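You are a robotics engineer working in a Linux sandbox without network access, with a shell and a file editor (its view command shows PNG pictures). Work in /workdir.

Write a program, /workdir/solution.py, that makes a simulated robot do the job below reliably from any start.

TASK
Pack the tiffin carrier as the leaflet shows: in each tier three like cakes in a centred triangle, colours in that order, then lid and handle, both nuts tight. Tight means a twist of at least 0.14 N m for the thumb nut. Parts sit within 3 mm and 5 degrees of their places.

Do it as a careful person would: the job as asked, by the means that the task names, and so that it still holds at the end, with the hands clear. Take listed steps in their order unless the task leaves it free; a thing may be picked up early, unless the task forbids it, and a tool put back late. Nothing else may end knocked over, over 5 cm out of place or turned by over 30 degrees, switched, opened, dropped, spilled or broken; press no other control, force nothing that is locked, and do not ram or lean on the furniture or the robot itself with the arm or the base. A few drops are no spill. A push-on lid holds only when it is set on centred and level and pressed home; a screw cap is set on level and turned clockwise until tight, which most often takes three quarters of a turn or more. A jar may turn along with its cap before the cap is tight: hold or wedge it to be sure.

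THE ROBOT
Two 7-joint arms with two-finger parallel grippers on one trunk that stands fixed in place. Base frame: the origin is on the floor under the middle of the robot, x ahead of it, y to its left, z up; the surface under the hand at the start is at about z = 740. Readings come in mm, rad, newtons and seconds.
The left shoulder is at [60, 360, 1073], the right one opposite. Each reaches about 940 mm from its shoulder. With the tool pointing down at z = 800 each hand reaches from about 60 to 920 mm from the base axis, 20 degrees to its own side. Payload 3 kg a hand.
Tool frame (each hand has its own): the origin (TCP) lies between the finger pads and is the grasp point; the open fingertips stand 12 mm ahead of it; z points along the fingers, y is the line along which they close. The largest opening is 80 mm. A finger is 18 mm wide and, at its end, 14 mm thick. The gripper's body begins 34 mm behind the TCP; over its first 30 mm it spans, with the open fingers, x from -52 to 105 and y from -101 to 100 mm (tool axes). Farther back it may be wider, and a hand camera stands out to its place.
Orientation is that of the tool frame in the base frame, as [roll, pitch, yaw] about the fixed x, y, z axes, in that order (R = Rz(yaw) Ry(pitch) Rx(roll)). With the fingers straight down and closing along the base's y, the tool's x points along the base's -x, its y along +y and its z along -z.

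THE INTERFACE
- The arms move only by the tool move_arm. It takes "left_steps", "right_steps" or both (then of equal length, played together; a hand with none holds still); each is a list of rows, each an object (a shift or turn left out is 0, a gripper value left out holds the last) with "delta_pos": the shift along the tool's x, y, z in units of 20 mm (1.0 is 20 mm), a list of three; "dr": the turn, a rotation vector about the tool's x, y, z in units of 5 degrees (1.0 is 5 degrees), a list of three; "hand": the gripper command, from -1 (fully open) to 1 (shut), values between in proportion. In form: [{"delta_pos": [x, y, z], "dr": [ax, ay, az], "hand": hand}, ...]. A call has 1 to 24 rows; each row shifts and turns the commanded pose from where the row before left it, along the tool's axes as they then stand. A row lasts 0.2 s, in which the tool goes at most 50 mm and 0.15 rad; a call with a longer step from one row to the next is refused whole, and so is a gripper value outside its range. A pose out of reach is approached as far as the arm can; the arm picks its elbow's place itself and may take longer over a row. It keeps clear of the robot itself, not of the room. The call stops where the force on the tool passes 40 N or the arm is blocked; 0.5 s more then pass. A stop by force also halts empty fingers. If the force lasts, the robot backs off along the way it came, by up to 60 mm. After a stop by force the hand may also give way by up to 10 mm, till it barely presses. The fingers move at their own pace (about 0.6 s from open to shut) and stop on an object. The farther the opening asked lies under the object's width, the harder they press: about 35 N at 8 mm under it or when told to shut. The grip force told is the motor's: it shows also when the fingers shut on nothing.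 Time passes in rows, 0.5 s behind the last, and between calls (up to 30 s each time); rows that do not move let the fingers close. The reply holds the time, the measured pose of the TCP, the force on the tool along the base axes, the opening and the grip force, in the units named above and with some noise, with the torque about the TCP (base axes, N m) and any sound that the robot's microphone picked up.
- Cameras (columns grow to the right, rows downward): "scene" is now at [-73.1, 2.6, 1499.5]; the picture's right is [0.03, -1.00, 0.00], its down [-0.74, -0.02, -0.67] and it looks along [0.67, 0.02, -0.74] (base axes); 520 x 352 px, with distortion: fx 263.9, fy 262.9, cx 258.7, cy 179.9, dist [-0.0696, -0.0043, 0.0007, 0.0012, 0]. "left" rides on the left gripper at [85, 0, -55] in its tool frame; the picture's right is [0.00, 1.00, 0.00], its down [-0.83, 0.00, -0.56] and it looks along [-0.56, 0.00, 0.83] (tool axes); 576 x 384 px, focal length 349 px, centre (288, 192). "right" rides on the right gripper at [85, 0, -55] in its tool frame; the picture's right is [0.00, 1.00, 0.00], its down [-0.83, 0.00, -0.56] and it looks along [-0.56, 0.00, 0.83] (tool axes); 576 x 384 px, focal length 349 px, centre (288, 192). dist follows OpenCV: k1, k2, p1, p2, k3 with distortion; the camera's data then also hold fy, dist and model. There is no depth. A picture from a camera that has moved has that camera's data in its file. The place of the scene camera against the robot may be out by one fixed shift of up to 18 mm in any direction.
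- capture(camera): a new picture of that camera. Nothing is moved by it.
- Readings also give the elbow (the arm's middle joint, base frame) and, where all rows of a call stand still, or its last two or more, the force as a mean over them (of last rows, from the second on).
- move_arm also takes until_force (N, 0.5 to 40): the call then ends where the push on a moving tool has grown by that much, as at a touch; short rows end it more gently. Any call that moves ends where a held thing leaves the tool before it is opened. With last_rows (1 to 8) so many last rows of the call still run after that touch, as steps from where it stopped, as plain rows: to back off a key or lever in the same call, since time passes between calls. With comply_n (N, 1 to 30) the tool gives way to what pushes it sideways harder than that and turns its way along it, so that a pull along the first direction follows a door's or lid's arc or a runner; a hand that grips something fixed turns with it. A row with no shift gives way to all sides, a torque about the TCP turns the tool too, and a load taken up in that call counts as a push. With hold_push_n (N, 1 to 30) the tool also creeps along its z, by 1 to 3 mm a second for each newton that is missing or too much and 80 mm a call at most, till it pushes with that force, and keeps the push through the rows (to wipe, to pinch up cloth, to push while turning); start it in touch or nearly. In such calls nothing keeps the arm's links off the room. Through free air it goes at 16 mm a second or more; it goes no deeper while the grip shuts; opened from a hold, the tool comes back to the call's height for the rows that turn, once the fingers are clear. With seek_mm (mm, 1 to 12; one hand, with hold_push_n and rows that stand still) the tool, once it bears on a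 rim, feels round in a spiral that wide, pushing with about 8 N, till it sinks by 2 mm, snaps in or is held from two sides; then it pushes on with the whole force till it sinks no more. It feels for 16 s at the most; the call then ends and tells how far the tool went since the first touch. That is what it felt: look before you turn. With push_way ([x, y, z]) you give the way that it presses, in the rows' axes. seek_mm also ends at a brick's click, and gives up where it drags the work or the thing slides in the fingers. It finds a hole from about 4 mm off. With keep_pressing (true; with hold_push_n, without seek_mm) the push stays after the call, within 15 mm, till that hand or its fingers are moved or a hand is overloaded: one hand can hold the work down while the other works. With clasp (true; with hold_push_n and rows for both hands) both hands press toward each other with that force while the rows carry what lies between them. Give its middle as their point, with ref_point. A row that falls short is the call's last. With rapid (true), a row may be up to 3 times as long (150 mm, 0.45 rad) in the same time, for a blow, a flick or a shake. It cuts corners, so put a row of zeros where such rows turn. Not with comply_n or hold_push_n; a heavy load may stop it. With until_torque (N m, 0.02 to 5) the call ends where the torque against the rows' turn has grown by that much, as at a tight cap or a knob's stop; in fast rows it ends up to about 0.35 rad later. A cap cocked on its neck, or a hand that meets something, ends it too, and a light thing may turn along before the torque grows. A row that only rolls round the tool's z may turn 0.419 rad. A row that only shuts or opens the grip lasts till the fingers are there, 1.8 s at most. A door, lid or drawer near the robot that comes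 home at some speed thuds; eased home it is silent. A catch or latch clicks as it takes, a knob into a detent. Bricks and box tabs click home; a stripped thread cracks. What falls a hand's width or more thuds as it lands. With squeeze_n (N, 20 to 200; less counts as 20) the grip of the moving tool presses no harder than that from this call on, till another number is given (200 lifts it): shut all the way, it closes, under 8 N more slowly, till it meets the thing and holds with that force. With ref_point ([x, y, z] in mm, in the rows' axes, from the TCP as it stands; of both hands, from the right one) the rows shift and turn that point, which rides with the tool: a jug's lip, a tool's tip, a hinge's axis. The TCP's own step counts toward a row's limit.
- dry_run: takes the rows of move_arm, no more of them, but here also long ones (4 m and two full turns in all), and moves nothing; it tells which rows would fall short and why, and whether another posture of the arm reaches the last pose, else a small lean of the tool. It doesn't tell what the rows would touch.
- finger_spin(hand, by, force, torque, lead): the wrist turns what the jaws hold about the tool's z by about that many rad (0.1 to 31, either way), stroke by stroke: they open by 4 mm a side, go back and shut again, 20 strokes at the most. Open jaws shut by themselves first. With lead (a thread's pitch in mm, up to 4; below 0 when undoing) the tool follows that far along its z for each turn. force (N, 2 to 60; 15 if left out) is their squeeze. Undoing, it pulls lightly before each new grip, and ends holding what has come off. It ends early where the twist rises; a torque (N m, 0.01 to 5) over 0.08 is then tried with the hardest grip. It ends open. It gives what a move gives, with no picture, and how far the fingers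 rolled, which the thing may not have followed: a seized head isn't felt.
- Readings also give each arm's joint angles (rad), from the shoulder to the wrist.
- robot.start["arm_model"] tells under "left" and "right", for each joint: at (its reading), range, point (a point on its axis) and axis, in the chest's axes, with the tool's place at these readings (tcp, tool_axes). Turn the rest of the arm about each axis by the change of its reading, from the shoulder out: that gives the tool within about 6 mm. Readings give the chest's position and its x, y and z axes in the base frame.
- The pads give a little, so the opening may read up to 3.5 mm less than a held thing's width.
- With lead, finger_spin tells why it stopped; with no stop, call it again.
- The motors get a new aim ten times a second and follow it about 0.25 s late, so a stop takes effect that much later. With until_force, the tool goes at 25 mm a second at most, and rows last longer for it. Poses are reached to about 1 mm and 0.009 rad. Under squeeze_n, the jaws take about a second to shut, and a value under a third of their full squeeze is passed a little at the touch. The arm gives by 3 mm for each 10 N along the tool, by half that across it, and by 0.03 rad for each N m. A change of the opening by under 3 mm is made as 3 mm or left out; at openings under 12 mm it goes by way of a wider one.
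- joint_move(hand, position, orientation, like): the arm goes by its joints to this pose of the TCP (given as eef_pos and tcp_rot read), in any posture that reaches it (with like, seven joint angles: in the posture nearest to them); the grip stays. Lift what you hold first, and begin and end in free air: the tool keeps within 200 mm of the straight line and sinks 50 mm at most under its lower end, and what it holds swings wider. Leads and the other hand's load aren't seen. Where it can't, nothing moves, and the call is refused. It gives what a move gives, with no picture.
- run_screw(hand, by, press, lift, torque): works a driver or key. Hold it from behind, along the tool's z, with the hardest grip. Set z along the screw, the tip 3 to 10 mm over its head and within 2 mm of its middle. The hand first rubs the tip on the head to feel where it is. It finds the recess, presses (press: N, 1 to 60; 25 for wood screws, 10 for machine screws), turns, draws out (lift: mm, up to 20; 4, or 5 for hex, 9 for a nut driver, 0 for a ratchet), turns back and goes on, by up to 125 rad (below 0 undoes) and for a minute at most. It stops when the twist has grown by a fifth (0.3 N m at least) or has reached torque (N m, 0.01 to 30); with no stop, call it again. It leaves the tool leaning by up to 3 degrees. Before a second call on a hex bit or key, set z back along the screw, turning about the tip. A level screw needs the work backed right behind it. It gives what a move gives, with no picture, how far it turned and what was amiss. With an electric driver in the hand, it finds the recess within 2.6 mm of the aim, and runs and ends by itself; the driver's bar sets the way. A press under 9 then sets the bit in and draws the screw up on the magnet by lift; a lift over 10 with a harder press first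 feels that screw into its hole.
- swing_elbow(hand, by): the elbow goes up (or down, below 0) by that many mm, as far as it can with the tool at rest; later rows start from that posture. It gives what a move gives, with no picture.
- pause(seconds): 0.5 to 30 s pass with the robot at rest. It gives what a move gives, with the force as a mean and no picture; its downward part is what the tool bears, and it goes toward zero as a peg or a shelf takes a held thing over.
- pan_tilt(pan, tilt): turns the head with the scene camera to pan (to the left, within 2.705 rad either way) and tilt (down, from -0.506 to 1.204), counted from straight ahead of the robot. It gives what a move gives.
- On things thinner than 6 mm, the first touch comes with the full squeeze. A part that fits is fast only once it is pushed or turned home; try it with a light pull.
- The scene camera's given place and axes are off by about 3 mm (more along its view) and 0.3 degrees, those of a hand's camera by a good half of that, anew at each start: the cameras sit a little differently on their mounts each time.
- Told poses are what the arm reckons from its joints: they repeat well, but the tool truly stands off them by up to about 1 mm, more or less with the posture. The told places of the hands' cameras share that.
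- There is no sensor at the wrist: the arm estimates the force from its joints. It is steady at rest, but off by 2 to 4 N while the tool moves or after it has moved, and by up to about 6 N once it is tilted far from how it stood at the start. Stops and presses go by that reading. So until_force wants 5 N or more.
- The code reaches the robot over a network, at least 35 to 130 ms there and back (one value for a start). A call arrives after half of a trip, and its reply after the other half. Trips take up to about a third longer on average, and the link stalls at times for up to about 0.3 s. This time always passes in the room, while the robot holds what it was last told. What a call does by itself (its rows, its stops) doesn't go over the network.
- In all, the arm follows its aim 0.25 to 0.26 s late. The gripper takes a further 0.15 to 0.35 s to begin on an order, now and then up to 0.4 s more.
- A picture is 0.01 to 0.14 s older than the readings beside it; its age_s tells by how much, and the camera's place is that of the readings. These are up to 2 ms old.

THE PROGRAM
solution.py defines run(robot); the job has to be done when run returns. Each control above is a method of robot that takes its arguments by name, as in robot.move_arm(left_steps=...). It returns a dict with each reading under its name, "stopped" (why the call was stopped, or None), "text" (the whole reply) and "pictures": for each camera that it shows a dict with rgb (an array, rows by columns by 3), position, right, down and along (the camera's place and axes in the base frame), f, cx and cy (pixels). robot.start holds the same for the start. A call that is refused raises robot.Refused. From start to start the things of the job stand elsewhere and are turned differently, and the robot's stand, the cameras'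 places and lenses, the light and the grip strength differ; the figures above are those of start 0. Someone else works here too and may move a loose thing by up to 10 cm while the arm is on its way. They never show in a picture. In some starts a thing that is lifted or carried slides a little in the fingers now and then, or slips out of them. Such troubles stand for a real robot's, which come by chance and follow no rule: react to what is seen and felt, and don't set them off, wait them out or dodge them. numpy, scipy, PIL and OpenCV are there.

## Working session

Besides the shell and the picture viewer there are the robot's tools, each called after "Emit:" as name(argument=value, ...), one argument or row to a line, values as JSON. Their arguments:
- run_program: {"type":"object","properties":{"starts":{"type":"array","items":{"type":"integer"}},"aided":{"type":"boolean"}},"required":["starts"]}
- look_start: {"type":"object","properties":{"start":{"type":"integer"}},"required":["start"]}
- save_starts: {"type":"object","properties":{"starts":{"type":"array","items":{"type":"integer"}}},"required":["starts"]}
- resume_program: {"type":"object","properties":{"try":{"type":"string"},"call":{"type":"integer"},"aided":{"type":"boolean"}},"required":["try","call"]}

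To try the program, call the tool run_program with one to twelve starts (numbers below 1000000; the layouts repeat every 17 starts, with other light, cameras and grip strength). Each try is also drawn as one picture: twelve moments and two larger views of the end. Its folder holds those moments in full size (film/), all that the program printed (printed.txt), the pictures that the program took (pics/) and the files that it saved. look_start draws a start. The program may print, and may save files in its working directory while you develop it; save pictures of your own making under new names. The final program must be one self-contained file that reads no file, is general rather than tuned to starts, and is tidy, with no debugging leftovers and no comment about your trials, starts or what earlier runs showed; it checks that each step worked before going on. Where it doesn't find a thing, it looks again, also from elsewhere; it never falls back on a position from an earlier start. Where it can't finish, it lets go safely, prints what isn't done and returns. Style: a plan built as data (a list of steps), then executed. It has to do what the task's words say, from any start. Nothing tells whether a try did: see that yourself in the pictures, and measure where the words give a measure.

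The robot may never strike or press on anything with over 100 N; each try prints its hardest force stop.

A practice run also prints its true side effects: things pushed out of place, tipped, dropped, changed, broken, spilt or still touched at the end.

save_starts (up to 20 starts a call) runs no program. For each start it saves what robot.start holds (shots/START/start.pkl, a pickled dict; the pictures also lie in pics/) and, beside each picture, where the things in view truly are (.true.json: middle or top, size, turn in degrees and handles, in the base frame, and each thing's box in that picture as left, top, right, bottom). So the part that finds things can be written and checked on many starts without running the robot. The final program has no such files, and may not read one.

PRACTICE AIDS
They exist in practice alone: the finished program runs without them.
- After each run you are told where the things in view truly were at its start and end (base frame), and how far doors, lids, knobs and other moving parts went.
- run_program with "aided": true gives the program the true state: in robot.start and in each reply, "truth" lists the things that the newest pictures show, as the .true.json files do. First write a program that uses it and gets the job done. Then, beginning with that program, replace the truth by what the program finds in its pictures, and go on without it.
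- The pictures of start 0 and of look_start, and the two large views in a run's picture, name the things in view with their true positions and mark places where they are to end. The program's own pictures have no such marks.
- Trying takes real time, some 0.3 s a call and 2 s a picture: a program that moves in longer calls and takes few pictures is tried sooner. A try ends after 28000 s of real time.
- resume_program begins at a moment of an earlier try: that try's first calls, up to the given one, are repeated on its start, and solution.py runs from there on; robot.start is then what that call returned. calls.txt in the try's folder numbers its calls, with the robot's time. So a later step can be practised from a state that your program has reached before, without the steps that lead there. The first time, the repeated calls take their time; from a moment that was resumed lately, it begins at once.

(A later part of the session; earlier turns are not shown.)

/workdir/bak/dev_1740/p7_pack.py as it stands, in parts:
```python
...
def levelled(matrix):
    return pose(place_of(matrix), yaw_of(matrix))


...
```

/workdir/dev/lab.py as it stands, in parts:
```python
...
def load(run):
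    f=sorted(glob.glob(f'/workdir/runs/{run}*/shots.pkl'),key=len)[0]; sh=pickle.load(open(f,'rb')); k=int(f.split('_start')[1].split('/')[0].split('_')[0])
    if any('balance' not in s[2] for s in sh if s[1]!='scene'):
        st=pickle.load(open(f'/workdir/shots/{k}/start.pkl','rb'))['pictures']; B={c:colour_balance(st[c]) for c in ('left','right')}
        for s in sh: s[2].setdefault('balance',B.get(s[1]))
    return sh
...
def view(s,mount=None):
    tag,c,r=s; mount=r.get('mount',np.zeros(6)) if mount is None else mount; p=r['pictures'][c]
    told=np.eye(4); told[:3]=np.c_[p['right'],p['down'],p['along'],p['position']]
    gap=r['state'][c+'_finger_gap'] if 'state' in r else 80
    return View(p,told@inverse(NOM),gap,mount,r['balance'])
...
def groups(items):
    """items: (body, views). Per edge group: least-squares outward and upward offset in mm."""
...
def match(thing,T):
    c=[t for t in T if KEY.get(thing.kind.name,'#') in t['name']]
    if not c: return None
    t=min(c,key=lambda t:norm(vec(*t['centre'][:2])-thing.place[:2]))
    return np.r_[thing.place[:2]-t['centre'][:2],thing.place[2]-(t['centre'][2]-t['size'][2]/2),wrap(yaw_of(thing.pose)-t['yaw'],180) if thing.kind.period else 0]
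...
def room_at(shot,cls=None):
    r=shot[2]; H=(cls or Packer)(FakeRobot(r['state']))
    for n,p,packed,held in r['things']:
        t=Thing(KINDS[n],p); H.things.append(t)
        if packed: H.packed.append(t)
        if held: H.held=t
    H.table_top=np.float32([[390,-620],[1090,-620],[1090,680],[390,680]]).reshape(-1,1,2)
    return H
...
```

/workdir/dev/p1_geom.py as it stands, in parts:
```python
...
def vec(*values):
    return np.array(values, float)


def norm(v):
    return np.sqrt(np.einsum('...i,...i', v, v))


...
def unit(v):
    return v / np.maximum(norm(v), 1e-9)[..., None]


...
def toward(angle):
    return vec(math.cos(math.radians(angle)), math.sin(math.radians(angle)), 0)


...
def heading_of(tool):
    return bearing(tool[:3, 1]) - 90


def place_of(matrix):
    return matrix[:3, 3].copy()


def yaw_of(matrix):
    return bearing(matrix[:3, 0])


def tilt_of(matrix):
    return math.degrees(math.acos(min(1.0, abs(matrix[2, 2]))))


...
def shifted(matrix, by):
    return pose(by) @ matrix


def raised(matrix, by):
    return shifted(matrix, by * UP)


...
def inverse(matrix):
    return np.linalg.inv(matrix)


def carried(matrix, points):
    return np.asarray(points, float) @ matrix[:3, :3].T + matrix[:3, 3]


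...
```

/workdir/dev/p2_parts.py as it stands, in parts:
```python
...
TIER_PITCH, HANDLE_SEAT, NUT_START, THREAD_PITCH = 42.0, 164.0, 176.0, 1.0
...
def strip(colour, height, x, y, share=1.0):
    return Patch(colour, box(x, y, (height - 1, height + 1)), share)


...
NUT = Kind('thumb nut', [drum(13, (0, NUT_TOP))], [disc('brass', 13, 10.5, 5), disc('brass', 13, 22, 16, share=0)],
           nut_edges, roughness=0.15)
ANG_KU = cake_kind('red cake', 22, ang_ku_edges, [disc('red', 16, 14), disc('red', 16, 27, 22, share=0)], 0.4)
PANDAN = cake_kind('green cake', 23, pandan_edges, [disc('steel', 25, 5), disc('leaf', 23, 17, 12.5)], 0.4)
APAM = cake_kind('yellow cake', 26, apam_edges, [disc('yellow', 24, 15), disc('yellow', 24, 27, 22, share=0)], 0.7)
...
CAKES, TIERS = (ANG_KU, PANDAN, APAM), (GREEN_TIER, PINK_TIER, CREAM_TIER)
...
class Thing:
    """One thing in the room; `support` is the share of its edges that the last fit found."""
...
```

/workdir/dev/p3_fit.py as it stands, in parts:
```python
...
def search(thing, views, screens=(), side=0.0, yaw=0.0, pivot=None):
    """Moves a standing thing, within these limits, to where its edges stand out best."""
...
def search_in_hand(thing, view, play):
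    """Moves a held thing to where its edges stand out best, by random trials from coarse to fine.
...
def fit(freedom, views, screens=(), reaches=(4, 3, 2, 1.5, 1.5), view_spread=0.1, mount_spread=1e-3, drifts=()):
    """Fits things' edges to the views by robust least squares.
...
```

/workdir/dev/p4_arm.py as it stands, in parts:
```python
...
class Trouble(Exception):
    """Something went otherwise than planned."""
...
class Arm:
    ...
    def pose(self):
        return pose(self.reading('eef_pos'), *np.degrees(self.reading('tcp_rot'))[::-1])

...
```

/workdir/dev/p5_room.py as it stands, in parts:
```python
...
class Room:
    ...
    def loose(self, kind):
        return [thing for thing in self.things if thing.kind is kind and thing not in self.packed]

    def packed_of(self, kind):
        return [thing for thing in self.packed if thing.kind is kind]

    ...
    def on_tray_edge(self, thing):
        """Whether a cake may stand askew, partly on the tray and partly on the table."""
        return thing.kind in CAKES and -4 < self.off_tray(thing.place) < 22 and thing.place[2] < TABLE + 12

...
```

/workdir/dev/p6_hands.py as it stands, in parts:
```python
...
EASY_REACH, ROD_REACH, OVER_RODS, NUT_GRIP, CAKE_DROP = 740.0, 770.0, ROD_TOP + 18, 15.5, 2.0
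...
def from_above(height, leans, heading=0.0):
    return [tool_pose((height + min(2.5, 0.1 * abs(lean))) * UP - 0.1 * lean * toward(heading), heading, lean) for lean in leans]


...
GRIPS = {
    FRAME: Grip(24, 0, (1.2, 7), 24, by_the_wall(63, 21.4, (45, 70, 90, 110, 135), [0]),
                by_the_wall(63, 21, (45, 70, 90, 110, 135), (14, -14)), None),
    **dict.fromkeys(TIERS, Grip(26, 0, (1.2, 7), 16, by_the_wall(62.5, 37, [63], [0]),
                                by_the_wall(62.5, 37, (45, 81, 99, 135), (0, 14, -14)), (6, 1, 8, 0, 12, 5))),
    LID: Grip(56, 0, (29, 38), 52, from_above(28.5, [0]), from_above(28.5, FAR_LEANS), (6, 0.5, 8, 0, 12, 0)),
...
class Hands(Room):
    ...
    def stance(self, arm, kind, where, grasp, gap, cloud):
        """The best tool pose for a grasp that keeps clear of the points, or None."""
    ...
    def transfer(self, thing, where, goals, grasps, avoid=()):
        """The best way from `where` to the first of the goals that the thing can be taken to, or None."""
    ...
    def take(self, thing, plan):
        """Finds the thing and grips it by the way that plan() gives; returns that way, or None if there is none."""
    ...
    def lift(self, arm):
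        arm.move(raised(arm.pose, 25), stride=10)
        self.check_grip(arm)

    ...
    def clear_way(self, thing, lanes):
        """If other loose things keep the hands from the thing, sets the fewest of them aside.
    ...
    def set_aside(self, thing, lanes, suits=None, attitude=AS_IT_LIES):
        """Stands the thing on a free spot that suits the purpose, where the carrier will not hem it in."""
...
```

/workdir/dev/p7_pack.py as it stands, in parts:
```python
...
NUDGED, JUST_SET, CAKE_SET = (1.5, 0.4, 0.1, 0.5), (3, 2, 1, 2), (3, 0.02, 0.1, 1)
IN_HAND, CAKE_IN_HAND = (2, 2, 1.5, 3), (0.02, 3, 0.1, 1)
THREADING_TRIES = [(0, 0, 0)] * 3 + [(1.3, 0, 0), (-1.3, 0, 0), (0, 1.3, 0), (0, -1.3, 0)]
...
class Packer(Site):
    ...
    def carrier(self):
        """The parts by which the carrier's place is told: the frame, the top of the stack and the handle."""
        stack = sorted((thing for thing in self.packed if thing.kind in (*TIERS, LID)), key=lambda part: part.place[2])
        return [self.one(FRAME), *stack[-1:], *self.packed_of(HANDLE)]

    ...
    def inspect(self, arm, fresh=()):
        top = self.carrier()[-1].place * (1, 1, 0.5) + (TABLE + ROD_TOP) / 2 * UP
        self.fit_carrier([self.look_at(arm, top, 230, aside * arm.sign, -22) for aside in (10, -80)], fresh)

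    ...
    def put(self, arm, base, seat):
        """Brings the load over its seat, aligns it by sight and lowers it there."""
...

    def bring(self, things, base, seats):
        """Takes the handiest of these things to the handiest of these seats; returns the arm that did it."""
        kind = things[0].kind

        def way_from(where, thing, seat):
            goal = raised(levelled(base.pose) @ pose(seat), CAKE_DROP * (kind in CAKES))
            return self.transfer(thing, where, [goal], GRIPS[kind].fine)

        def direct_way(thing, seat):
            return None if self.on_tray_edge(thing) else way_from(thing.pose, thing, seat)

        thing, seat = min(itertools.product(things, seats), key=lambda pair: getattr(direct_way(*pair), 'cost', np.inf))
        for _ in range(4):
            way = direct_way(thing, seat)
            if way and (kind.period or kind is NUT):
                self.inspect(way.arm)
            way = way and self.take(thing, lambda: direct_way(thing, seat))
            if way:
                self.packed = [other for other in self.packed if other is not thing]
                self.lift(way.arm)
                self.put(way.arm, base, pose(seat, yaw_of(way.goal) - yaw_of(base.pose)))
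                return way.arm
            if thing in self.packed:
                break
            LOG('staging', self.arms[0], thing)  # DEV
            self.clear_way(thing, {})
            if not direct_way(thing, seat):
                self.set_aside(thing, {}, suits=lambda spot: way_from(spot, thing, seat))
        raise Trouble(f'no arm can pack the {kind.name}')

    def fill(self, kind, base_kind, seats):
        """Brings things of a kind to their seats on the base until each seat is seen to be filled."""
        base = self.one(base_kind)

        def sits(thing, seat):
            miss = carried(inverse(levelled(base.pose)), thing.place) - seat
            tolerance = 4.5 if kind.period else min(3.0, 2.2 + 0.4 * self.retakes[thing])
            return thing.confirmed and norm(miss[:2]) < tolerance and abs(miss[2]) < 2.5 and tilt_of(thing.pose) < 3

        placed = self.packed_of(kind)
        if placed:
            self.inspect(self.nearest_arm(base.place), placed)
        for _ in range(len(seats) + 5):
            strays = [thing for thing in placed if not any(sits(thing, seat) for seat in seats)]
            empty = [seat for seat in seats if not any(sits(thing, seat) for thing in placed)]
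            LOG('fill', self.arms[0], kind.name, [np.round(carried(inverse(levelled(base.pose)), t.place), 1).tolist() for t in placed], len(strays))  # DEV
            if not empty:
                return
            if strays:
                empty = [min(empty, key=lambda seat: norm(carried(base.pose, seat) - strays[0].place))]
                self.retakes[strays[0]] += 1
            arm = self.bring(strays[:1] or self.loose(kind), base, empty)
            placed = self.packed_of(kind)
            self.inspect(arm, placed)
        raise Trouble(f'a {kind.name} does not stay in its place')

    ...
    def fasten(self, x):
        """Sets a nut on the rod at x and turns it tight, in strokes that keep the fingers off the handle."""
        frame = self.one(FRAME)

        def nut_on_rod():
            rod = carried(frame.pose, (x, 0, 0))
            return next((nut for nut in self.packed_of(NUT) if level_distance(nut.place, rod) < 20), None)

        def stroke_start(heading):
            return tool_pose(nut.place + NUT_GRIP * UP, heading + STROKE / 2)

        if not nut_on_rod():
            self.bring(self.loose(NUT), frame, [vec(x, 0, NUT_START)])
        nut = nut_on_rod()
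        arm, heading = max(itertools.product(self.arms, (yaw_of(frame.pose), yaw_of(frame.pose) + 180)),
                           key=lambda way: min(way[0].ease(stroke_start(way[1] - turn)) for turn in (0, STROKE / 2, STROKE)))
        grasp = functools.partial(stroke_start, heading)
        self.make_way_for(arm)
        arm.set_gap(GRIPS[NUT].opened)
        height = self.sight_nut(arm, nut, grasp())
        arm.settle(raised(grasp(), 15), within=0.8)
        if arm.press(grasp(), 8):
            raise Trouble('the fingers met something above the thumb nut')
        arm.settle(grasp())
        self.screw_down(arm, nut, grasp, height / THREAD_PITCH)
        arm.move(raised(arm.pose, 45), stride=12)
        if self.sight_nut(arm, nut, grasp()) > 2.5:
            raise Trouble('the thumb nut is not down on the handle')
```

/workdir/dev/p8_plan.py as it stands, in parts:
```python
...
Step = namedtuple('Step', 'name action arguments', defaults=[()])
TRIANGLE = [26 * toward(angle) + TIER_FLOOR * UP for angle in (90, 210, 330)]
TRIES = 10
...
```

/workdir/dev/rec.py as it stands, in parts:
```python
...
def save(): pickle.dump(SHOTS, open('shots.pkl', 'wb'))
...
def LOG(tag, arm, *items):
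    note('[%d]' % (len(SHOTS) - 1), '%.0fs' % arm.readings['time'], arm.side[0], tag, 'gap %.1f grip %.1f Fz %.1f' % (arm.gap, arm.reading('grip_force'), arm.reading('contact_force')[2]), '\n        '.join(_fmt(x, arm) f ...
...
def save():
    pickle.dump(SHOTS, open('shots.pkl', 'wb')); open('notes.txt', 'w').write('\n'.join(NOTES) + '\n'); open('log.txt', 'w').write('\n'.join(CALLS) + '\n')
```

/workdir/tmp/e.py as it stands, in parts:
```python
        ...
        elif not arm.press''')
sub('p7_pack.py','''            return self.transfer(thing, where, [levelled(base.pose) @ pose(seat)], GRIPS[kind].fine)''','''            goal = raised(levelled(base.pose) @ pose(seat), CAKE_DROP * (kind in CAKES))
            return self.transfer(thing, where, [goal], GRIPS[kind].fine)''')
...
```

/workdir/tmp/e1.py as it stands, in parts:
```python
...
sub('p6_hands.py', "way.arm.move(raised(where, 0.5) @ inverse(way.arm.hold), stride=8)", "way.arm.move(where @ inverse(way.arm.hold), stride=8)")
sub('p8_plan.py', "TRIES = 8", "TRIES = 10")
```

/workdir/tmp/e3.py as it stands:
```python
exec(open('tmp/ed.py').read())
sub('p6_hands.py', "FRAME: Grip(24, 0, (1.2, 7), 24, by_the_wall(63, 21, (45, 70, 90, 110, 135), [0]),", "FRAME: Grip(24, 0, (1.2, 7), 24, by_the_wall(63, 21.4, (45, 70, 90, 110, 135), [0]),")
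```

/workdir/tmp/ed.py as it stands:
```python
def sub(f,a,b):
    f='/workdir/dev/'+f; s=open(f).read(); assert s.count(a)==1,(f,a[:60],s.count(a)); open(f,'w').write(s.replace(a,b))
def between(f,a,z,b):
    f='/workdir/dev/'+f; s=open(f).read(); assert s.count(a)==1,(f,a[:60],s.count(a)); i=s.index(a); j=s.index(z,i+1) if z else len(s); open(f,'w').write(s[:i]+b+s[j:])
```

```bash
cd /workdir; cat > tmp/t110.py <<'EOF'
exec(open('/workdir/dev/lab.py').read())
import re,glob
V=lambda s:np.array([float(x) for x in s.split()])
rows=[]
for run in sorted(sum([glob.glob('/workdir/runs/%s_start*'%k) for k in sys.argv[1:]],[])):
    N=re.split(r'\n(?=\[\d+\] |TROUBLE)',open(run+'/notes.txt').read()); L=open(run+'/log.txt').read().split('\n')
    taken=None
    for i,e in enumerate(N):
        if ' taken ' in e and 'cake' in e: taken=V(re.search(r'in hand \[(.*?)\]',e)[1]); gap=float(re.search(r'gap (\S+)',e)[1]); kind=re.search(r'(\w+) cake',e)[1]; sights=[]
        elif ' taken ' in e: taken=None
        elif ' sight ' in e and taken is not None: sights.append([V(x) for x in re.findall(r'in hand \[(.*?)\]',e)])
        elif ' seated ' in e and taken is not None:
            seat=V(re.search(r'\[([^\[]*)\]$',e.strip())[1]); shot=int(re.match(r'\[(\d+)\]',e)[1]); t=float(re.search(r'(\d+)s',e)[1])
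            f=next((x for x in N[i:] if ' fill ' in x),None); c=next((x for x in N[i:] if ' carrier ' in x),None)
            if f is None or not sights: continue
            P=np.array(eval(f.split('\n')[1])); 
            if not len(P): continue
            p=min(P,key=lambda p:norm((p-seat)[:2])); yaw=float(re.search(r'tier \[.*?\] yaw (\S+)',c)[1])
            l=[x for x in L if x.startswith('[%d]'%shot) and '[41.0]' in x][0]; h,tilt=map(float,re.search(r'h (\S+) t (\S+)',l).groups())
            err=carried(pose(yaw=yaw-h-180),(p-seat)*(1,1,0)); tot=norm(min(((p-s)[:2] for s in TRIANGLE),key=norm))
            rows.append((run[-12:],shot,kind,len(P),tilt,gap,taken[0],taken[2],sights[0][1][2]-taken[2],sights[-1][1][2]-taken[2],err[0],-err[1],tot))
A=np.array([r[3:] for r in rows],float); K=np.array([r[2] for r in rows])
print(len(A))
for k in ('red','green','yellow'):
    a=A[K==k]; s=np.abs(a[:,6])<3
    print(k,len(a),'dz mean %.2f sd %.2f'%(a[s,6].mean(),a[s,6].std()),'big',a[~s,6].round(1),'ex %.2f sd %.2f  ey %.2f sd %.2f'%(a[:,7].mean(),a[:,7].std(),a[:,8].mean(),a[:,8].std()),'slope',np.polyfit(a[s,6],a[s,7],1).round(2),'corr %.2f'%np.corrcoef(a[s,6],a[s,7])[0,1])
    for t in (0,7): b=a[np.abs(a[:,1]-t)<2]; print('    tilt',t,len(b),'ex %.2f sd %.2f dz %.2f'%(b[:,7].mean(),b[:,7].std(),b[:,6].mean()) if len(b) else '')
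for r in sorted(rows,key=lambda r:-r[-1])[:16]: print(r[0],r[1],r[2],'n%d tilt %.0f gap %.1f hold x %.1f z %.1f dz %.1f %.1f  err x %.1f y %.1f tot %.1f'%r[3:])
np.save('/workdir/tmp/cakes.npy',A)
EOF
python3 tmp/t110.py 067 068
```

```text
219
red 73 dz mean -0.89 sd 0.81 big [] ex -0.10 sd 0.67  ey 0.03 sd 0.57 slope [0.6  0.43] corr 0.72
    tilt 0 38 ex -0.27 sd 0.49 dz -0.96
    tilt 7 35 ex 0.09 sd 0.78 dz -0.82
green 73 dz mean -0.82 sd 0.43 big [] ex 0.02 sd 0.53  ey 0.09 sd 0.57 slope [0.64 0.54] corr 0.52
    tilt 0 41 ex -0.02 sd 0.42 dz -0.89
    tilt 7 32 ex 0.06 sd 0.63 dz -0.73
yellow 73 dz mean -0.47 sd 0.62 big [] ex 0.20 sd 0.53  ey -0.04 sd 0.55 slope [0.47 0.42] corr 0.55
    tilt 0 61 ex 0.14 sd 0.42 dz -0.55
    tilt 7 12 ex 0.53 sd 0.81 dz -0.10
068_start130 129 yellow n3 tilt 8 gap 35.2 hold x 2.6 z 22.0 dz 1.2 0.8  err x 2.6 y 1.0 tot 2.6
067_start119 80 green n3 tilt 7 gap 35.3 hold x 2.3 z 22.3 dz -0.7 -0.3  err x 1.6 y 1.2 tot 2.2
068_start130 58 red n3 tilt 7 gap 34.5 hold x 1.2 z 19.2 dz 1.3 0.9  err x 2.1 y 0.8 tot 2.2
067_start115 76 red n1 tilt 0 gap 34.2 hold x 0.6 z 18.8 dz -2.1 -2.6  err x -1.9 y 0.7 tot 2.2
068_start124 56 red n3 tilt 7 gap 35.3 hold x -2.0 z 20.3 dz 0.4 0.8  err x 1.7 y -0.5 tot 2.1
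068_start125 53 red n2 tilt 0 gap 35.2 hold x 0.1 z 19.0 dz -1.2 -1.3  err x -1.6 y 0.5 tot 2.0
067_start120 55 red n3 tilt 7 gap 35.3 hold x 1.7 z 19.3 dz -0.8 -0.7  err x 0.8 y 1.3 tot 1.9
068_start128 82 red n3 tilt 7 gap 35.0 hold x -1.8 z 19.1 dz 1.9 2.4  err x 1.9 y -1.1 tot 1.9
067_start119 113 yellow n3 tilt 7 gap 35.3 hold x -1.9 z 22.4 dz -0.2 0.2  err x 1.1 y -1.0 tot 1.9
068_start124 100 yellow n1 tilt 0 gap 35.7 hold x -0.3 z 22.5 dz 0.0 0.3  err x 0.2 y -1.5 tot 1.7
067_start121 115 yellow n2 tilt 7 gap 35.6 hold x 2.3 z 22.5 dz -0.4 -0.3  err x 0.5 y -1.4 tot 1.7
068_start128 109 green n3 tilt 7 gap 34.9 hold x 2.2 z 22.0 dz -0.6 -0.4  err x -1.5 y 0.9 tot 1.7
068_start131 62 red n3 tilt 7 gap 35.6 hold x 2.4 z 19.4 dz -1.4 -1.5  err x -1.2 y 1.1 tot 1.7
067_start111 102 green n3 tilt 7 gap 35.4 hold x 2.5 z 22.4 dz -1.9 -1.7  err x -1.7 y -1.0 tot 1.7
067_start122 104 green n2 tilt 0 gap 35.3 hold x 0.3 z 21.4 dz -1.9 -1.9  err x -1.2 y 1.1 tot 1.5
067_start120 48 red n2 tilt 7 gap 35.3 hold x 1.5 z 19.6 dz 0.5 0.5  err x 1.0 y -0.8 tot 1.5
```

```bash
cd /workdir; cat dev/lab.py | head -50
```

```text
import sys,pickle,glob,os
sys.path.insert(0,'/workdir/dev')
for f in sorted(glob.glob('/workdir/dev/p[0-9]_*.py')): exec(compile(open(f).read(),f,'exec'))
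np.set_printoptions(suppress=True,precision=2,linewidth=170)
def load(run):
    f=sorted(glob.glob(f'/workdir/runs/{run}*/shots.pkl'),key=len)[0]; sh=pickle.load(open(f,'rb')); k=int(f.split('_start')[1].split('/')[0].split('_')[0])
    if any('balance' not in s[2] for s in sh if s[1]!='scene'):
        st=pickle.load(open(f'/workdir/shots/{k}/start.pkl','rb'))['pictures']; B={c:colour_balance(st[c]) for c in ('left','right')}
        for s in sh: s[2].setdefault('balance',B.get(s[1]))
    return sh
NOM=np.eye(4); _a=math.atan2(85,125); NOM[:3]=np.c_[[0,1,0],[-math.cos(_a),0,-math.sin(_a)],[-math.sin(_a),0,math.cos(_a)],[85,0,-55]]
def view(s,mount=None):
    tag,c,r=s; mount=r.get('mount',np.zeros(6)) if mount is None else mount; p=r['pictures'][c]
    told=np.eye(4); told[:3]=np.c_[p['right'],p['down'],p['along'],p['position']]
    gap=r['state'][c+'_finger_gap'] if 'state' in r else 80
    return View(p,told@inverse(NOM),gap,mount,r['balance'])
def draw(v,bodies,screens=(),zoom=2,fitted=True,crop=None):
    im=np.clip(v.rgb[...,::-1],0,255).astype(np.uint8); im=cv2.resize(im,None,fx=zoom,fy=zoom,interpolation=cv2.INTER_CUBIC)
    cam=v.camera
    if fitted and hasattr(v,'fitted'): v.camera=v.fitted
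    sol=list(bodies)+list(screens); allp=[]
    for b in bodies:
        P,T,W=v.edges_of(b,sol)
        if not len(P): continue
        X=carried(b.pose,P); t,n,tr=v.find_edges(X,T@b.pose[:3,:3].T,W,1.5); uv=v.project(X); allp.append(uv)
        ok=(np.abs(((t-uv)*n).sum(1))<1)&(tr>.3)
        for u,o in zip(uv,ok): cv2.circle(im,tuple(((u+.5)*zoom*16-8).astype(int)),10,(255,0,0) if o else (0,0,255),-1,cv2.LINE_AA,4)
    v.camera=cam
    if crop and allp:
        a=np.vstack(allp); c=(a.min(0)+a.max(0))/2*zoom; h=(a.max(0)-a.min(0)).max()/2*zoom+12*zoom
        M=np.array([[1,0,h-c[0]],[0,1,h-c[1]]])*(crop/2/h); im=cv2.warpAffine(im,M,(crop,crop),flags=cv2.INTER_LINEAR)
    return np.ascontiguousarray(im[::-1,::-1])
def tile(ims,cols,out='/workdir/tmp/s.png'):
    ims=list(ims)
    while len(ims)%cols: ims.append(ims[0]*0)
    cv2.imwrite(out,np.vstack([np.hstack(ims[i:i+cols]) for i in range(0,len(ims),cols)]))
def desc(b): return '%s yaw %.2f tilt %.2f sup %.2f n %d'%(place_of(b.pose),yaw_of(b.pose),tilt_of(b.pose),b.support,b.seen)
def groups(items):
    """items: (body, views). Per edge group: least-squares outward and upward offset in mm."""
    G={}
    for b,views in items:
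        for v in views:
            cam=v.camera; v.camera=v.fitted
            for k,e in enumerate(b.kind.edges(carried(inverse(b.pose),v.eye))):
                if not len(e.points): continue
                X=carried(b.pose,e.points); s=v.shows(X,[b])
                if s.sum()<2: continue
                X=X[s]; T=e.tangents[s]@b.pose[:3,:3].T; t,n,tr=v.find_edges(X,T,np.tile(e.tint,(len(X),1)),2.5); uv=v.project(X)
                out=np.cross(T,UP); vert=norm(out)<.3
                out[vert]=np.cross(T,v.eye-X)[vert]; out=unit(out)
```

```bash
cd /workdir; cat > tmp/t111.py <<'EOF'
import sys; sys.argv=['x','064','067','068']
import io,contextlib
with contextlib.redirect_stdout(io.StringIO()): exec(open('/workdir/tmp/t110.py').read().replace("sys.argv[1:]","['067','068']"))
KIND={'red':ANG_KU,'green':PANDAN,'yellow':APAM}
cache={}; data=[]
for r in rows:
    if r[0] not in cache: cache={r[0]:load(r[0])}
    sh=cache[r[0]]; kind=KIND[r[2]]; item=[]
    for k in (r[1]-1,r[1]):
        s=sh[k]; v=view(s); held=[t for t in s[2]['things'] if t[3]]
        if held: item.append((v,inverse(v.tool)@held[0][1]))
    if len(item)==2: data.append((r,kind,item))
print(len(data))
def trial(side,height,bias):
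    out=[]
    for r,kind,item in data:
        hold=item[0][1]; hold=inverse(item[0][0].tool)@raised(item[0][0].tool@hold,bias)
        for v,_ in item:
            t=Thing(kind,v.tool@hold); fit({t:(side,height,0.1,1)},[v]); hold=inverse(v.tool)@t.pose
        d=carried(pose(yaw=-heading_of(v.tool)-180),(place_of(v.tool@hold)-place_of(v.tool@item[0][1]))*(1,1,0))
        out.append((r[10]-d[0],r[11]+d[1],d[0],d[1],t.support))
    o=np.array(out); e=norm(o[:,:2])
    print('side %.2f height %.2f bias %.1f: ex %.2f sd %.2f ey %.2f sd %.2f | worst'%(side,height,bias,o[:,0].mean(),o[:,0].std(),o[:,1].mean(),o[:,1].std()),np.sort(e)[::-1][:8].round(1),'dy %.2f sd %.2f'%(o[:,3].mean(),o[:,3].std()),'sup %.2f'%o[:,4].mean(),flush=True)
for a in [(0.02,3,0),(0.3,0.5,0.7),(0.5,0.5,0.7),(0.5,0.5,0),(0.2,0.3,0.7),(1,1,0.7),(2,2,0.7)]: trial(*a)
EOF
python3 tmp/t111.py
```

```text
219
side 0.02 height 3.00 bias 0.0: ex 0.04 sd 0.59 ey 0.03 sd 0.56 | worst [2.8 2.3 2.2 2.  2.  1.9 1.8 1.7] dy 0.00 sd 0.01 sup 0.89
side 0.30 height 0.50 bias 0.7: ex 0.22 sd 0.57 ey 0.10 sd 0.38 | worst [2.4 1.7 1.6 1.6 1.5 1.5 1.4 1.4] dy 0.07 sd 0.42 sup 0.91
side 0.50 height 0.50 bias 0.7: ex 0.37 sd 0.69 ey 0.11 sd 0.39 | worst [2.2 1.9 1.7 1.7 1.6 1.6 1.6 1.6] dy 0.09 sd 0.51 sup 0.91
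side 0.50 height 0.50 bias 0.0: ex 0.53 sd 0.70 ey 0.11 sd 0.38 | worst [2.3 2.1 1.8 1.8 1.8 1.8 1.7 1.7] dy 0.08 sd 0.51 sup 0.91
side 0.20 height 0.30 bias 0.7: ex 0.12 sd 0.53 ey 0.08 sd 0.40 | worst [2.5 1.7 1.6 1.5 1.5 1.5 1.4 1.4] dy 0.05 sd 0.31 sup 0.90
side 1.00 height 1.00 bias 0.7: ex 0.66 sd 1.03 ey 0.11 sd 0.40 | worst [2.6 2.5 2.5 2.4 2.4 2.3 2.3 2.3] dy 0.08 sd 0.55 sup 0.91
side 2.00 height 2.00 bias 0.7: ex 0.79 sd 1.26 ey 0.11 sd 0.41 | worst [3.8 3.5 3.4 3.3 3.1 2.9 2.9 2.8] dy 0.08 sd 0.56 sup 0.91
```

```bash
cd /workdir; python3 - <<'EOF'
s=open('tmp/t111.py').read()
s=s.replace("fit({t:(side,height,0.1,1)},[v]); hold=","p=t.place; fit({t:(side,height,0.1,1)},[v]); a=unit(p-v.eye); t.pose=shifted(t.pose,-a*((t.place-p)@a)); hold=")
s=s[:s.index('for a in [(0.02')]+"for a in [(0.5,0.5,0),(0.5,0.5,0.7),(1,1,0.7),(1,1,0),(0.3,0.3,0.7),(0.3,3,0),(0.3,3,0.7)]: trial(*a)\n"
open('tmp/t112.py','w').write(s)
EOF
python3 tmp/t112.py
```

```text
219
side 0.50 height 0.50 bias 0.0: ex 0.40 sd 0.51 ey 0.11 sd 0.38 | worst [2.8 2.  1.7 1.6 1.6 1.6 1.4 1.4] dy 0.08 sd 0.51 sup 0.91
side 0.50 height 0.50 bias 0.7: ex 0.04 sd 0.51 ey 0.11 sd 0.39 | worst [2.5 2.  1.7 1.6 1.5 1.3 1.3 1.2] dy 0.08 sd 0.51 sup 0.91
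side 1.00 height 1.00 bias 0.7: ex 0.07 sd 0.51 ey 0.11 sd 0.41 | worst [2.4 2.  1.9 1.6 1.4 1.3 1.3 1.3] dy 0.08 sd 0.56 sup 0.91
side 1.00 height 1.00 bias 0.0: ex 0.43 sd 0.51 ey 0.11 sd 0.41 | worst [2.8 2.  1.8 1.7 1.7 1.6 1.5 1.4] dy 0.09 sd 0.56 sup 0.91
side 0.30 height 0.30 bias 0.7: ex 0.02 sd 0.51 ey 0.10 sd 0.38 | worst [2.5 2.  1.6 1.6 1.5 1.4 1.3 1.2] dy 0.07 sd 0.42 sup 0.90
side 0.30 height 3.00 bias 0.0: ex 0.39 sd 0.51 ey 0.10 sd 0.38 | worst [2.9 1.9 1.7 1.6 1.6 1.5 1.5 1.4] dy 0.07 sd 0.42 sup 0.91
side 0.30 height 3.00 bias 0.7: ex 0.02 sd 0.51 ey 0.10 sd 0.38 | worst [2.5 2.  1.6 1.6 1.6 1.4 1.3 1.2] dy 0.07 sd 0.42 sup 0.90
```

```bash
cd /workdir; python3 - <<'EOF'
s=open('tmp/t111.py').read()
s=s.replace("t=Thing(kind,v.tool@hold); fit({t:(side,height,0.1,1)},[v]); hold=","""kept,slid=Thing(kind,v.tool@hold),Thing(kind,v.tool@hold); search_in_hand(slid,v,GRIPS[kind].play)
            for t in (kept,slid): fit({t:(side,height,0.1,1)},[v])
            t=slid if slid.seen>1.15*kept.seen else kept; N[0]+=t is slid; N[1]=min(N[1],t.support); N[2]=min(N[2],t.seen); hold=""")
s=s.replace("    out=[]\n","    out=[]; N=[0,1,999]\n").replace("flush=True","N,flush=True")
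s=s[:s.index('for a in [(0.02')]+"for a in [(0.02,3,0),(0.2,0.3,0),(0.2,0.5,0),(0.25,0.4,0),(0.15,0.3,0)]: trial(*a)\n"
open('tmp/t113.py','w').write(s)
EOF
python3 tmp/t113.py
```

```text
219
side 0.02 height 3.00 bias 0.0: ex 0.04 sd 0.59 ey 0.03 sd 0.56 | worst [2.8 2.3 2.2 2.  2.  1.9 1.8 1.7] dy 0.00 sd 0.01 sup 0.89 [0, np.float64(0.5217391304347826), 34]
side 0.20 height 0.30 bias 0.0: ex 0.25 sd 0.53 ey 0.08 sd 0.40 | worst [2.6 1.7 1.6 1.6 1.5 1.5 1.4 1.4] dy 0.05 sd 0.31 sup 0.90 [0, np.float64(0.5309734513274337), 34]
side 0.20 height 0.50 bias 0.0: ex 0.19 sd 0.55 ey 0.08 sd 0.40 | worst [2.6 1.8 1.6 1.6 1.6 1.5 1.5 1.5] dy 0.05 sd 0.31 sup 0.90 [0, np.float64(0.5221238938053098), 32]
side 0.25 height 0.40 bias 0.0: ex 0.28 sd 0.54 ey 0.09 sd 0.38 | worst [2.5 1.7 1.6 1.6 1.5 1.5 1.5 1.4] dy 0.06 sd 0.38 sup 0.91 [0, np.float64(0.5221238938053098), 33]
side 0.15 height 0.30 bias 0.0: ex 0.17 sd 0.54 ey 0.07 sd 0.43 | worst [2.7 1.9 1.7 1.6 1.6 1.6 1.6 1.5] dy 0.04 sd 0.23 sup 0.90 [0, np.float64(0.504424778761062), 34]
```

```bash
cd /workdir; cat > tmp/e4.py <<'EOF'
exec(open('tmp/ed.py').read())
sub('p7_pack.py', "IN_HAND, CAKE_IN_HAND = (2, 2, 1.5, 3), (0.02, 3, 0.1, 1)", "IN_HAND, CAKE_IN_HAND = (2, 2, 1.5, 3), (0.2, 0.3, 0.1, 1)")
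EOF
python3 tmp/e4.py; sed -n '/def room_at/,$p' dev/lab.py; cat > tmp/t114.py <<'EOF'
exec(open('/workdir/dev/lab.py').read())
import re
def extra(h): return [shifted(t,(x,0,0)) for x in (-4,-2,2,4) for t in from_above(h,(7,-7,11,-11))]
tot=Counter()
for run in sys.argv[1:]:
    N=open('/workdir/runs/%s/notes.txt'%run).read(); sh=load(run); line=run
    for m in re.finditer(r'\[(\d+)\] \S+ . fill .* (\w+ cake)\n\s+(\[.*\])',N):
        if len(eval(m[3]))!=3: continue
        R=room_at(sh,int(m[1])); kind=next(k for k in CAKES if k.name==m[2]); base=R.carrier()[-1]; h={ANG_KU:19}.get(kind,22)
        res=[]
        for seat in TRIANGLE[:1]:
            goal=levelled(base.pose)@pose(seat); cake=min(R.packed_of(kind),key=lambda c:norm(c.place-place_of(goal)))
            for name,gr in (('now',GRIPS[kind].fine),('ext',GRIPS[kind].fine+extra(h))):
                ok=''
                for a in range(0,360,45):
                    cake.pose=levelled(base.pose)@pose(seat+3.5*toward(a))
                    w=R.transfer(cake,cake.pose,[raised(goal,CAKE_DROP)],gr); ok+='+' if w else '.'; tot[m[2],name]+=bool(w); tot[m[2],name,'n']+=1
                res.append(ok)
        line+='  %s %s'%(m[2][0],'/'.join(res))
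    print(line,flush=True)
print(tot)
EOF
timeout 550 python3 tmp/t114.py 068_start130 068_start124 068_start128 068_start133
```

```text
def room_at(shot,cls=None):
    r=shot[2]; H=(cls or Packer)(FakeRobot(r['state']))
    for n,p,packed,held in r['things']:
        t=Thing(KINDS[n],p); H.things.append(t)
        if packed: H.packed.append(t)
        if held: H.held=t
    H.table_top=np.float32([[390,-620],[1090,-620],[1090,680],[390,680]]).reshape(-1,1,2)
    return H
def LOG(*a): passTraceback (most recent call last):
  File "/workdir/tmp/t114.py", line 9, in <module>
    R=room_at(sh,int(m[1])); kind=next(k for k in CAKES if k.name==m[2]); base=R.carrier()[-1]; h={ANG_KU:19}.get(kind,22)
  File "<string>", line 78, in room_at
TypeError: tuple indices must be integers or slices, not str
```

```bash
cd /workdir; sed -i 's/room_at(sh,int(m\[1\]))/room_at(sh[int(m[1])])/' tmp/t114.py; timeout 560 python3 tmp/t114.py 068_start130 068_start124 068_start128 068_start133 068_start127 068_start132
```

```text
068_start130  r ......../..+..+++  r ......../..+..+++  g +...++.+/++++++++  y ++++++++/++++++++  y ++++++++/++++++++
068_start124  r ......../..++.+++  g +...+.../++++++++  y ++++++++/++++++++
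068_start128  r .....+.+/..+..+++  g +...+.../++++++++  y ++++++++/++++++++
```

```bash
cd /workdir; cat > tmp/t115.py <<'EOF'
exec(open('/workdir/dev/lab.py').read())
import re
run=sys.argv[1]
N=open('/workdir/runs/%s/notes.txt'%run).read(); sh=load(run); line=run[-8:]; done=set()
for m in re.finditer(r'\[(\d+)\] \S+ . fill .* (\w+ cake)\n\s+(\[.*\])',N):
    P=eval(m[3])
    if len(P)!=3 or m[2] in done or m[2]=='yellow cake': continue
    done.add(m[2])
    R=room_at(sh[int(m[1])]); kind=next(k for k in CAKES if k.name==m[2]); base=R.carrier()[-1]
    line+='  %s order %s:'%(m[2][0],''.join(str(int(np.argmin([norm((p-s)[:2]) for s in TRIANGLE]))) for p in np.array(P)))
    for seat in TRIANGLE:
        goal=levelled(base.pose)@pose(seat); cake=min(R.packed_of(kind),key=lambda c:norm(c.place-place_of(goal)))
        cloud=R.cloud(cake); c=[]
        for arm in R.arms:
            s=[(R.stance(arm,kind,raised(goal,2),g,41,cloud),g) for g in GRIPS[kind].fine]; s=min([x for x in s if x[0]],key=lambda x:x[0].cost,default=None)
            c.append('%2.0f%s'%(s[0].cost,'L' if tilt_of(s[1])>2 else 'o' if norm(s[1][:2,3])>1 else ' ') if s else ' - ')
        ok=0
        for a in range(0,360,90):
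            cake.pose=levelled(base.pose)@pose(seat+3.5*toward(a)); ok+=bool(R.transfer(cake,cake.pose,[raised(goal,CAKE_DROP)],GRIPS[kind].fine))
        cake.pose=goal; line+=' [%s r%d]'%(''.join(c),ok)
print(line,flush=True)
EOF
nproc; for s in 123 124 125 126 127 128 129 130 131 132 133 134; do echo 068_start$s; done | OMP_NUM_THREADS=1 timeout 560 xargs -P 4 -n 1 python3 tmp/t115.py
```

```text
2
start125  r order 210: [26L -  r0] [16L19L r4] [ - 17  r4]  g order 210: [23L51L r2] [15L17L r4] [14L14L r4]
start124  r order 210: [24L27L r0] [27o22  r4] [20 22  r4]  g order 210: [25L26L r2] [15L17L r4] [16L18L r4]
start126  r order 210: [24L25L r0] [17L17L r4] [29 19  r4]  g order 210: [22L23L r2] [16L16L r4] [15L16L r4]
start123  r order 120: [27L26L r0] [16L18  r4] [31 17  r4]  g order 210: [24L24L r2] [14L15L r4] [15L14L r4]
start128  r order 120: [26L33L r0] [15L19L r4] [25 20  r4]  g order 210: [23L30L r2] [14L18L r4] [15L17L r4]
start127  r order 210: [26L26L r1] [15L16L r4] [28 17  r4]  g order 210: [23L23L r2] [14L15L r4] [16L14L r4]
start129  r order 210: [30L30L r0] [15L17L r4] [28 17  r4]  g order 210: [27L27L r3] [14L16  r4] [16L14  r4]
start130  r order 210: [27L26L r0] [16L16L r4] [31 17  r4]  g order 210: [24L23L r2] [15L15  r4] [17L14L r4]
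start131  r order 120: [24L26L r0] [20 19  r4] [18 21  r4]  g order 120: [20L22L r2] [15L16L r4] [16L18L r4]
start132  r order 210: [26L -  r0] [16L20L r4] [ - 19  r4]  g order 210: [23L -  r2] [15L19L r4] [14L17L r4]
start133  r order 210: [35L37L r0] [15L17L r4] [27 17  r4]  g order 210: [33L35L r3] [14L16  r4] [16L14  r4]
start134  r order 120: [25L26L r0] [20L17  r4] [20 19  r4]  g order 102: [22L22L r2] [15L14L r4] [16L16L r4]
```

```bash
cd /workdir; cat > tmp/e5.py <<'EOF'
exec(open('tmp/ed.py').read())
between('p7_pack.py', "    def bring(self, things, base, seats):", "    def fill(self", '''    def bring(self, things, base, seat):
        """Takes the handiest of these things to the seat on the base; returns the arm that did it."""
        kind = things[0].kind

        def way_from(where, thing):
            goal = raised(levelled(base.pose) @ pose(seat), CAKE_DROP * (kind in CAKES))
            return self.transfer(thing, where, [goal], GRIPS[kind].fine)

        def direct_way(thing):
            return None if self.on_tray_edge(thing) else way_from(thing.pose, thing)

        thing = min(things, key=lambda thing: getattr(direct_way(thing), 'cost', np.inf))
        for _ in range(4):
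            way = direct_way(thing)
            if way and (kind.period or kind is NUT):
                self.inspect(way.arm)
            way = way and self.take(thing, lambda: direct_way(thing))
            if way:
                self.packed = [other for other in self.packed if other is not thing]
                self.lift(way.arm)
                self.put(way.arm, base, pose(seat, yaw_of(way.goal) - yaw_of(base.pose)))
                return way.arm
            if thing in self.packed:
                break
            LOG('staging', self.arms[0], thing)  # DEV
            self.clear_way(thing, {})
            if not direct_way(thing):
                self.set_aside(thing, {}, suits=lambda spot: way_from(spot, thing))
        raise Trouble(f'no arm can pack the {kind.name}')

''')
sub('p7_pack.py', """                empty = [min(empty, key=lambda seat: norm(carried(base.pose, seat) - strays[0].place))]
""", """                empty.sort(key=lambda seat: norm(carried(base.pose, seat) - strays[0].place))
""")
sub('p7_pack.py', "self.loose(kind), base, empty)", "self.loose(kind), base, empty[0])")
sub('p7_pack.py', "frame, [vec(x, 0, NUT_START)])", "frame, vec(x, 0, NUT_START))")
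sub('p8_plan.py', "TRIANGLE = [", "# The seat abreast of the rods comes first: between two neighbours the hand could hardly get at it.\nTRIANGLE = [")
EOF
python3 tmp/e5.py; cat tmp/sim3.sh tmp/show3.sh; grep -n "bring\|def put\|def take" tmp/sim3.py | head
```

```text
export OMP_NUM_THREADS=1 OPENBLAS_NUM_THREADS=1; cd /workdir; (python3 tmp/t83.py "list($1)[::2]" > tmp/$2a.txt 2>&1 &  python3 tmp/t83.py "list($1)[1::2]" > tmp/$2b.txt 2>&1; wait)
cat /workdir/tmp/$1a.txt /workdir/tmp/$1b.txt | sed "s/np.float64//g; s/  */ /g; s/\[ /[/g; s/there is no way to fetch the/NOWAY/g; s/_tier/T/g; s/_cake/C/g; s/thumb_//g" | cut -c1-${2:-300}grep: tmp/sim3.py: No such file or directory
```

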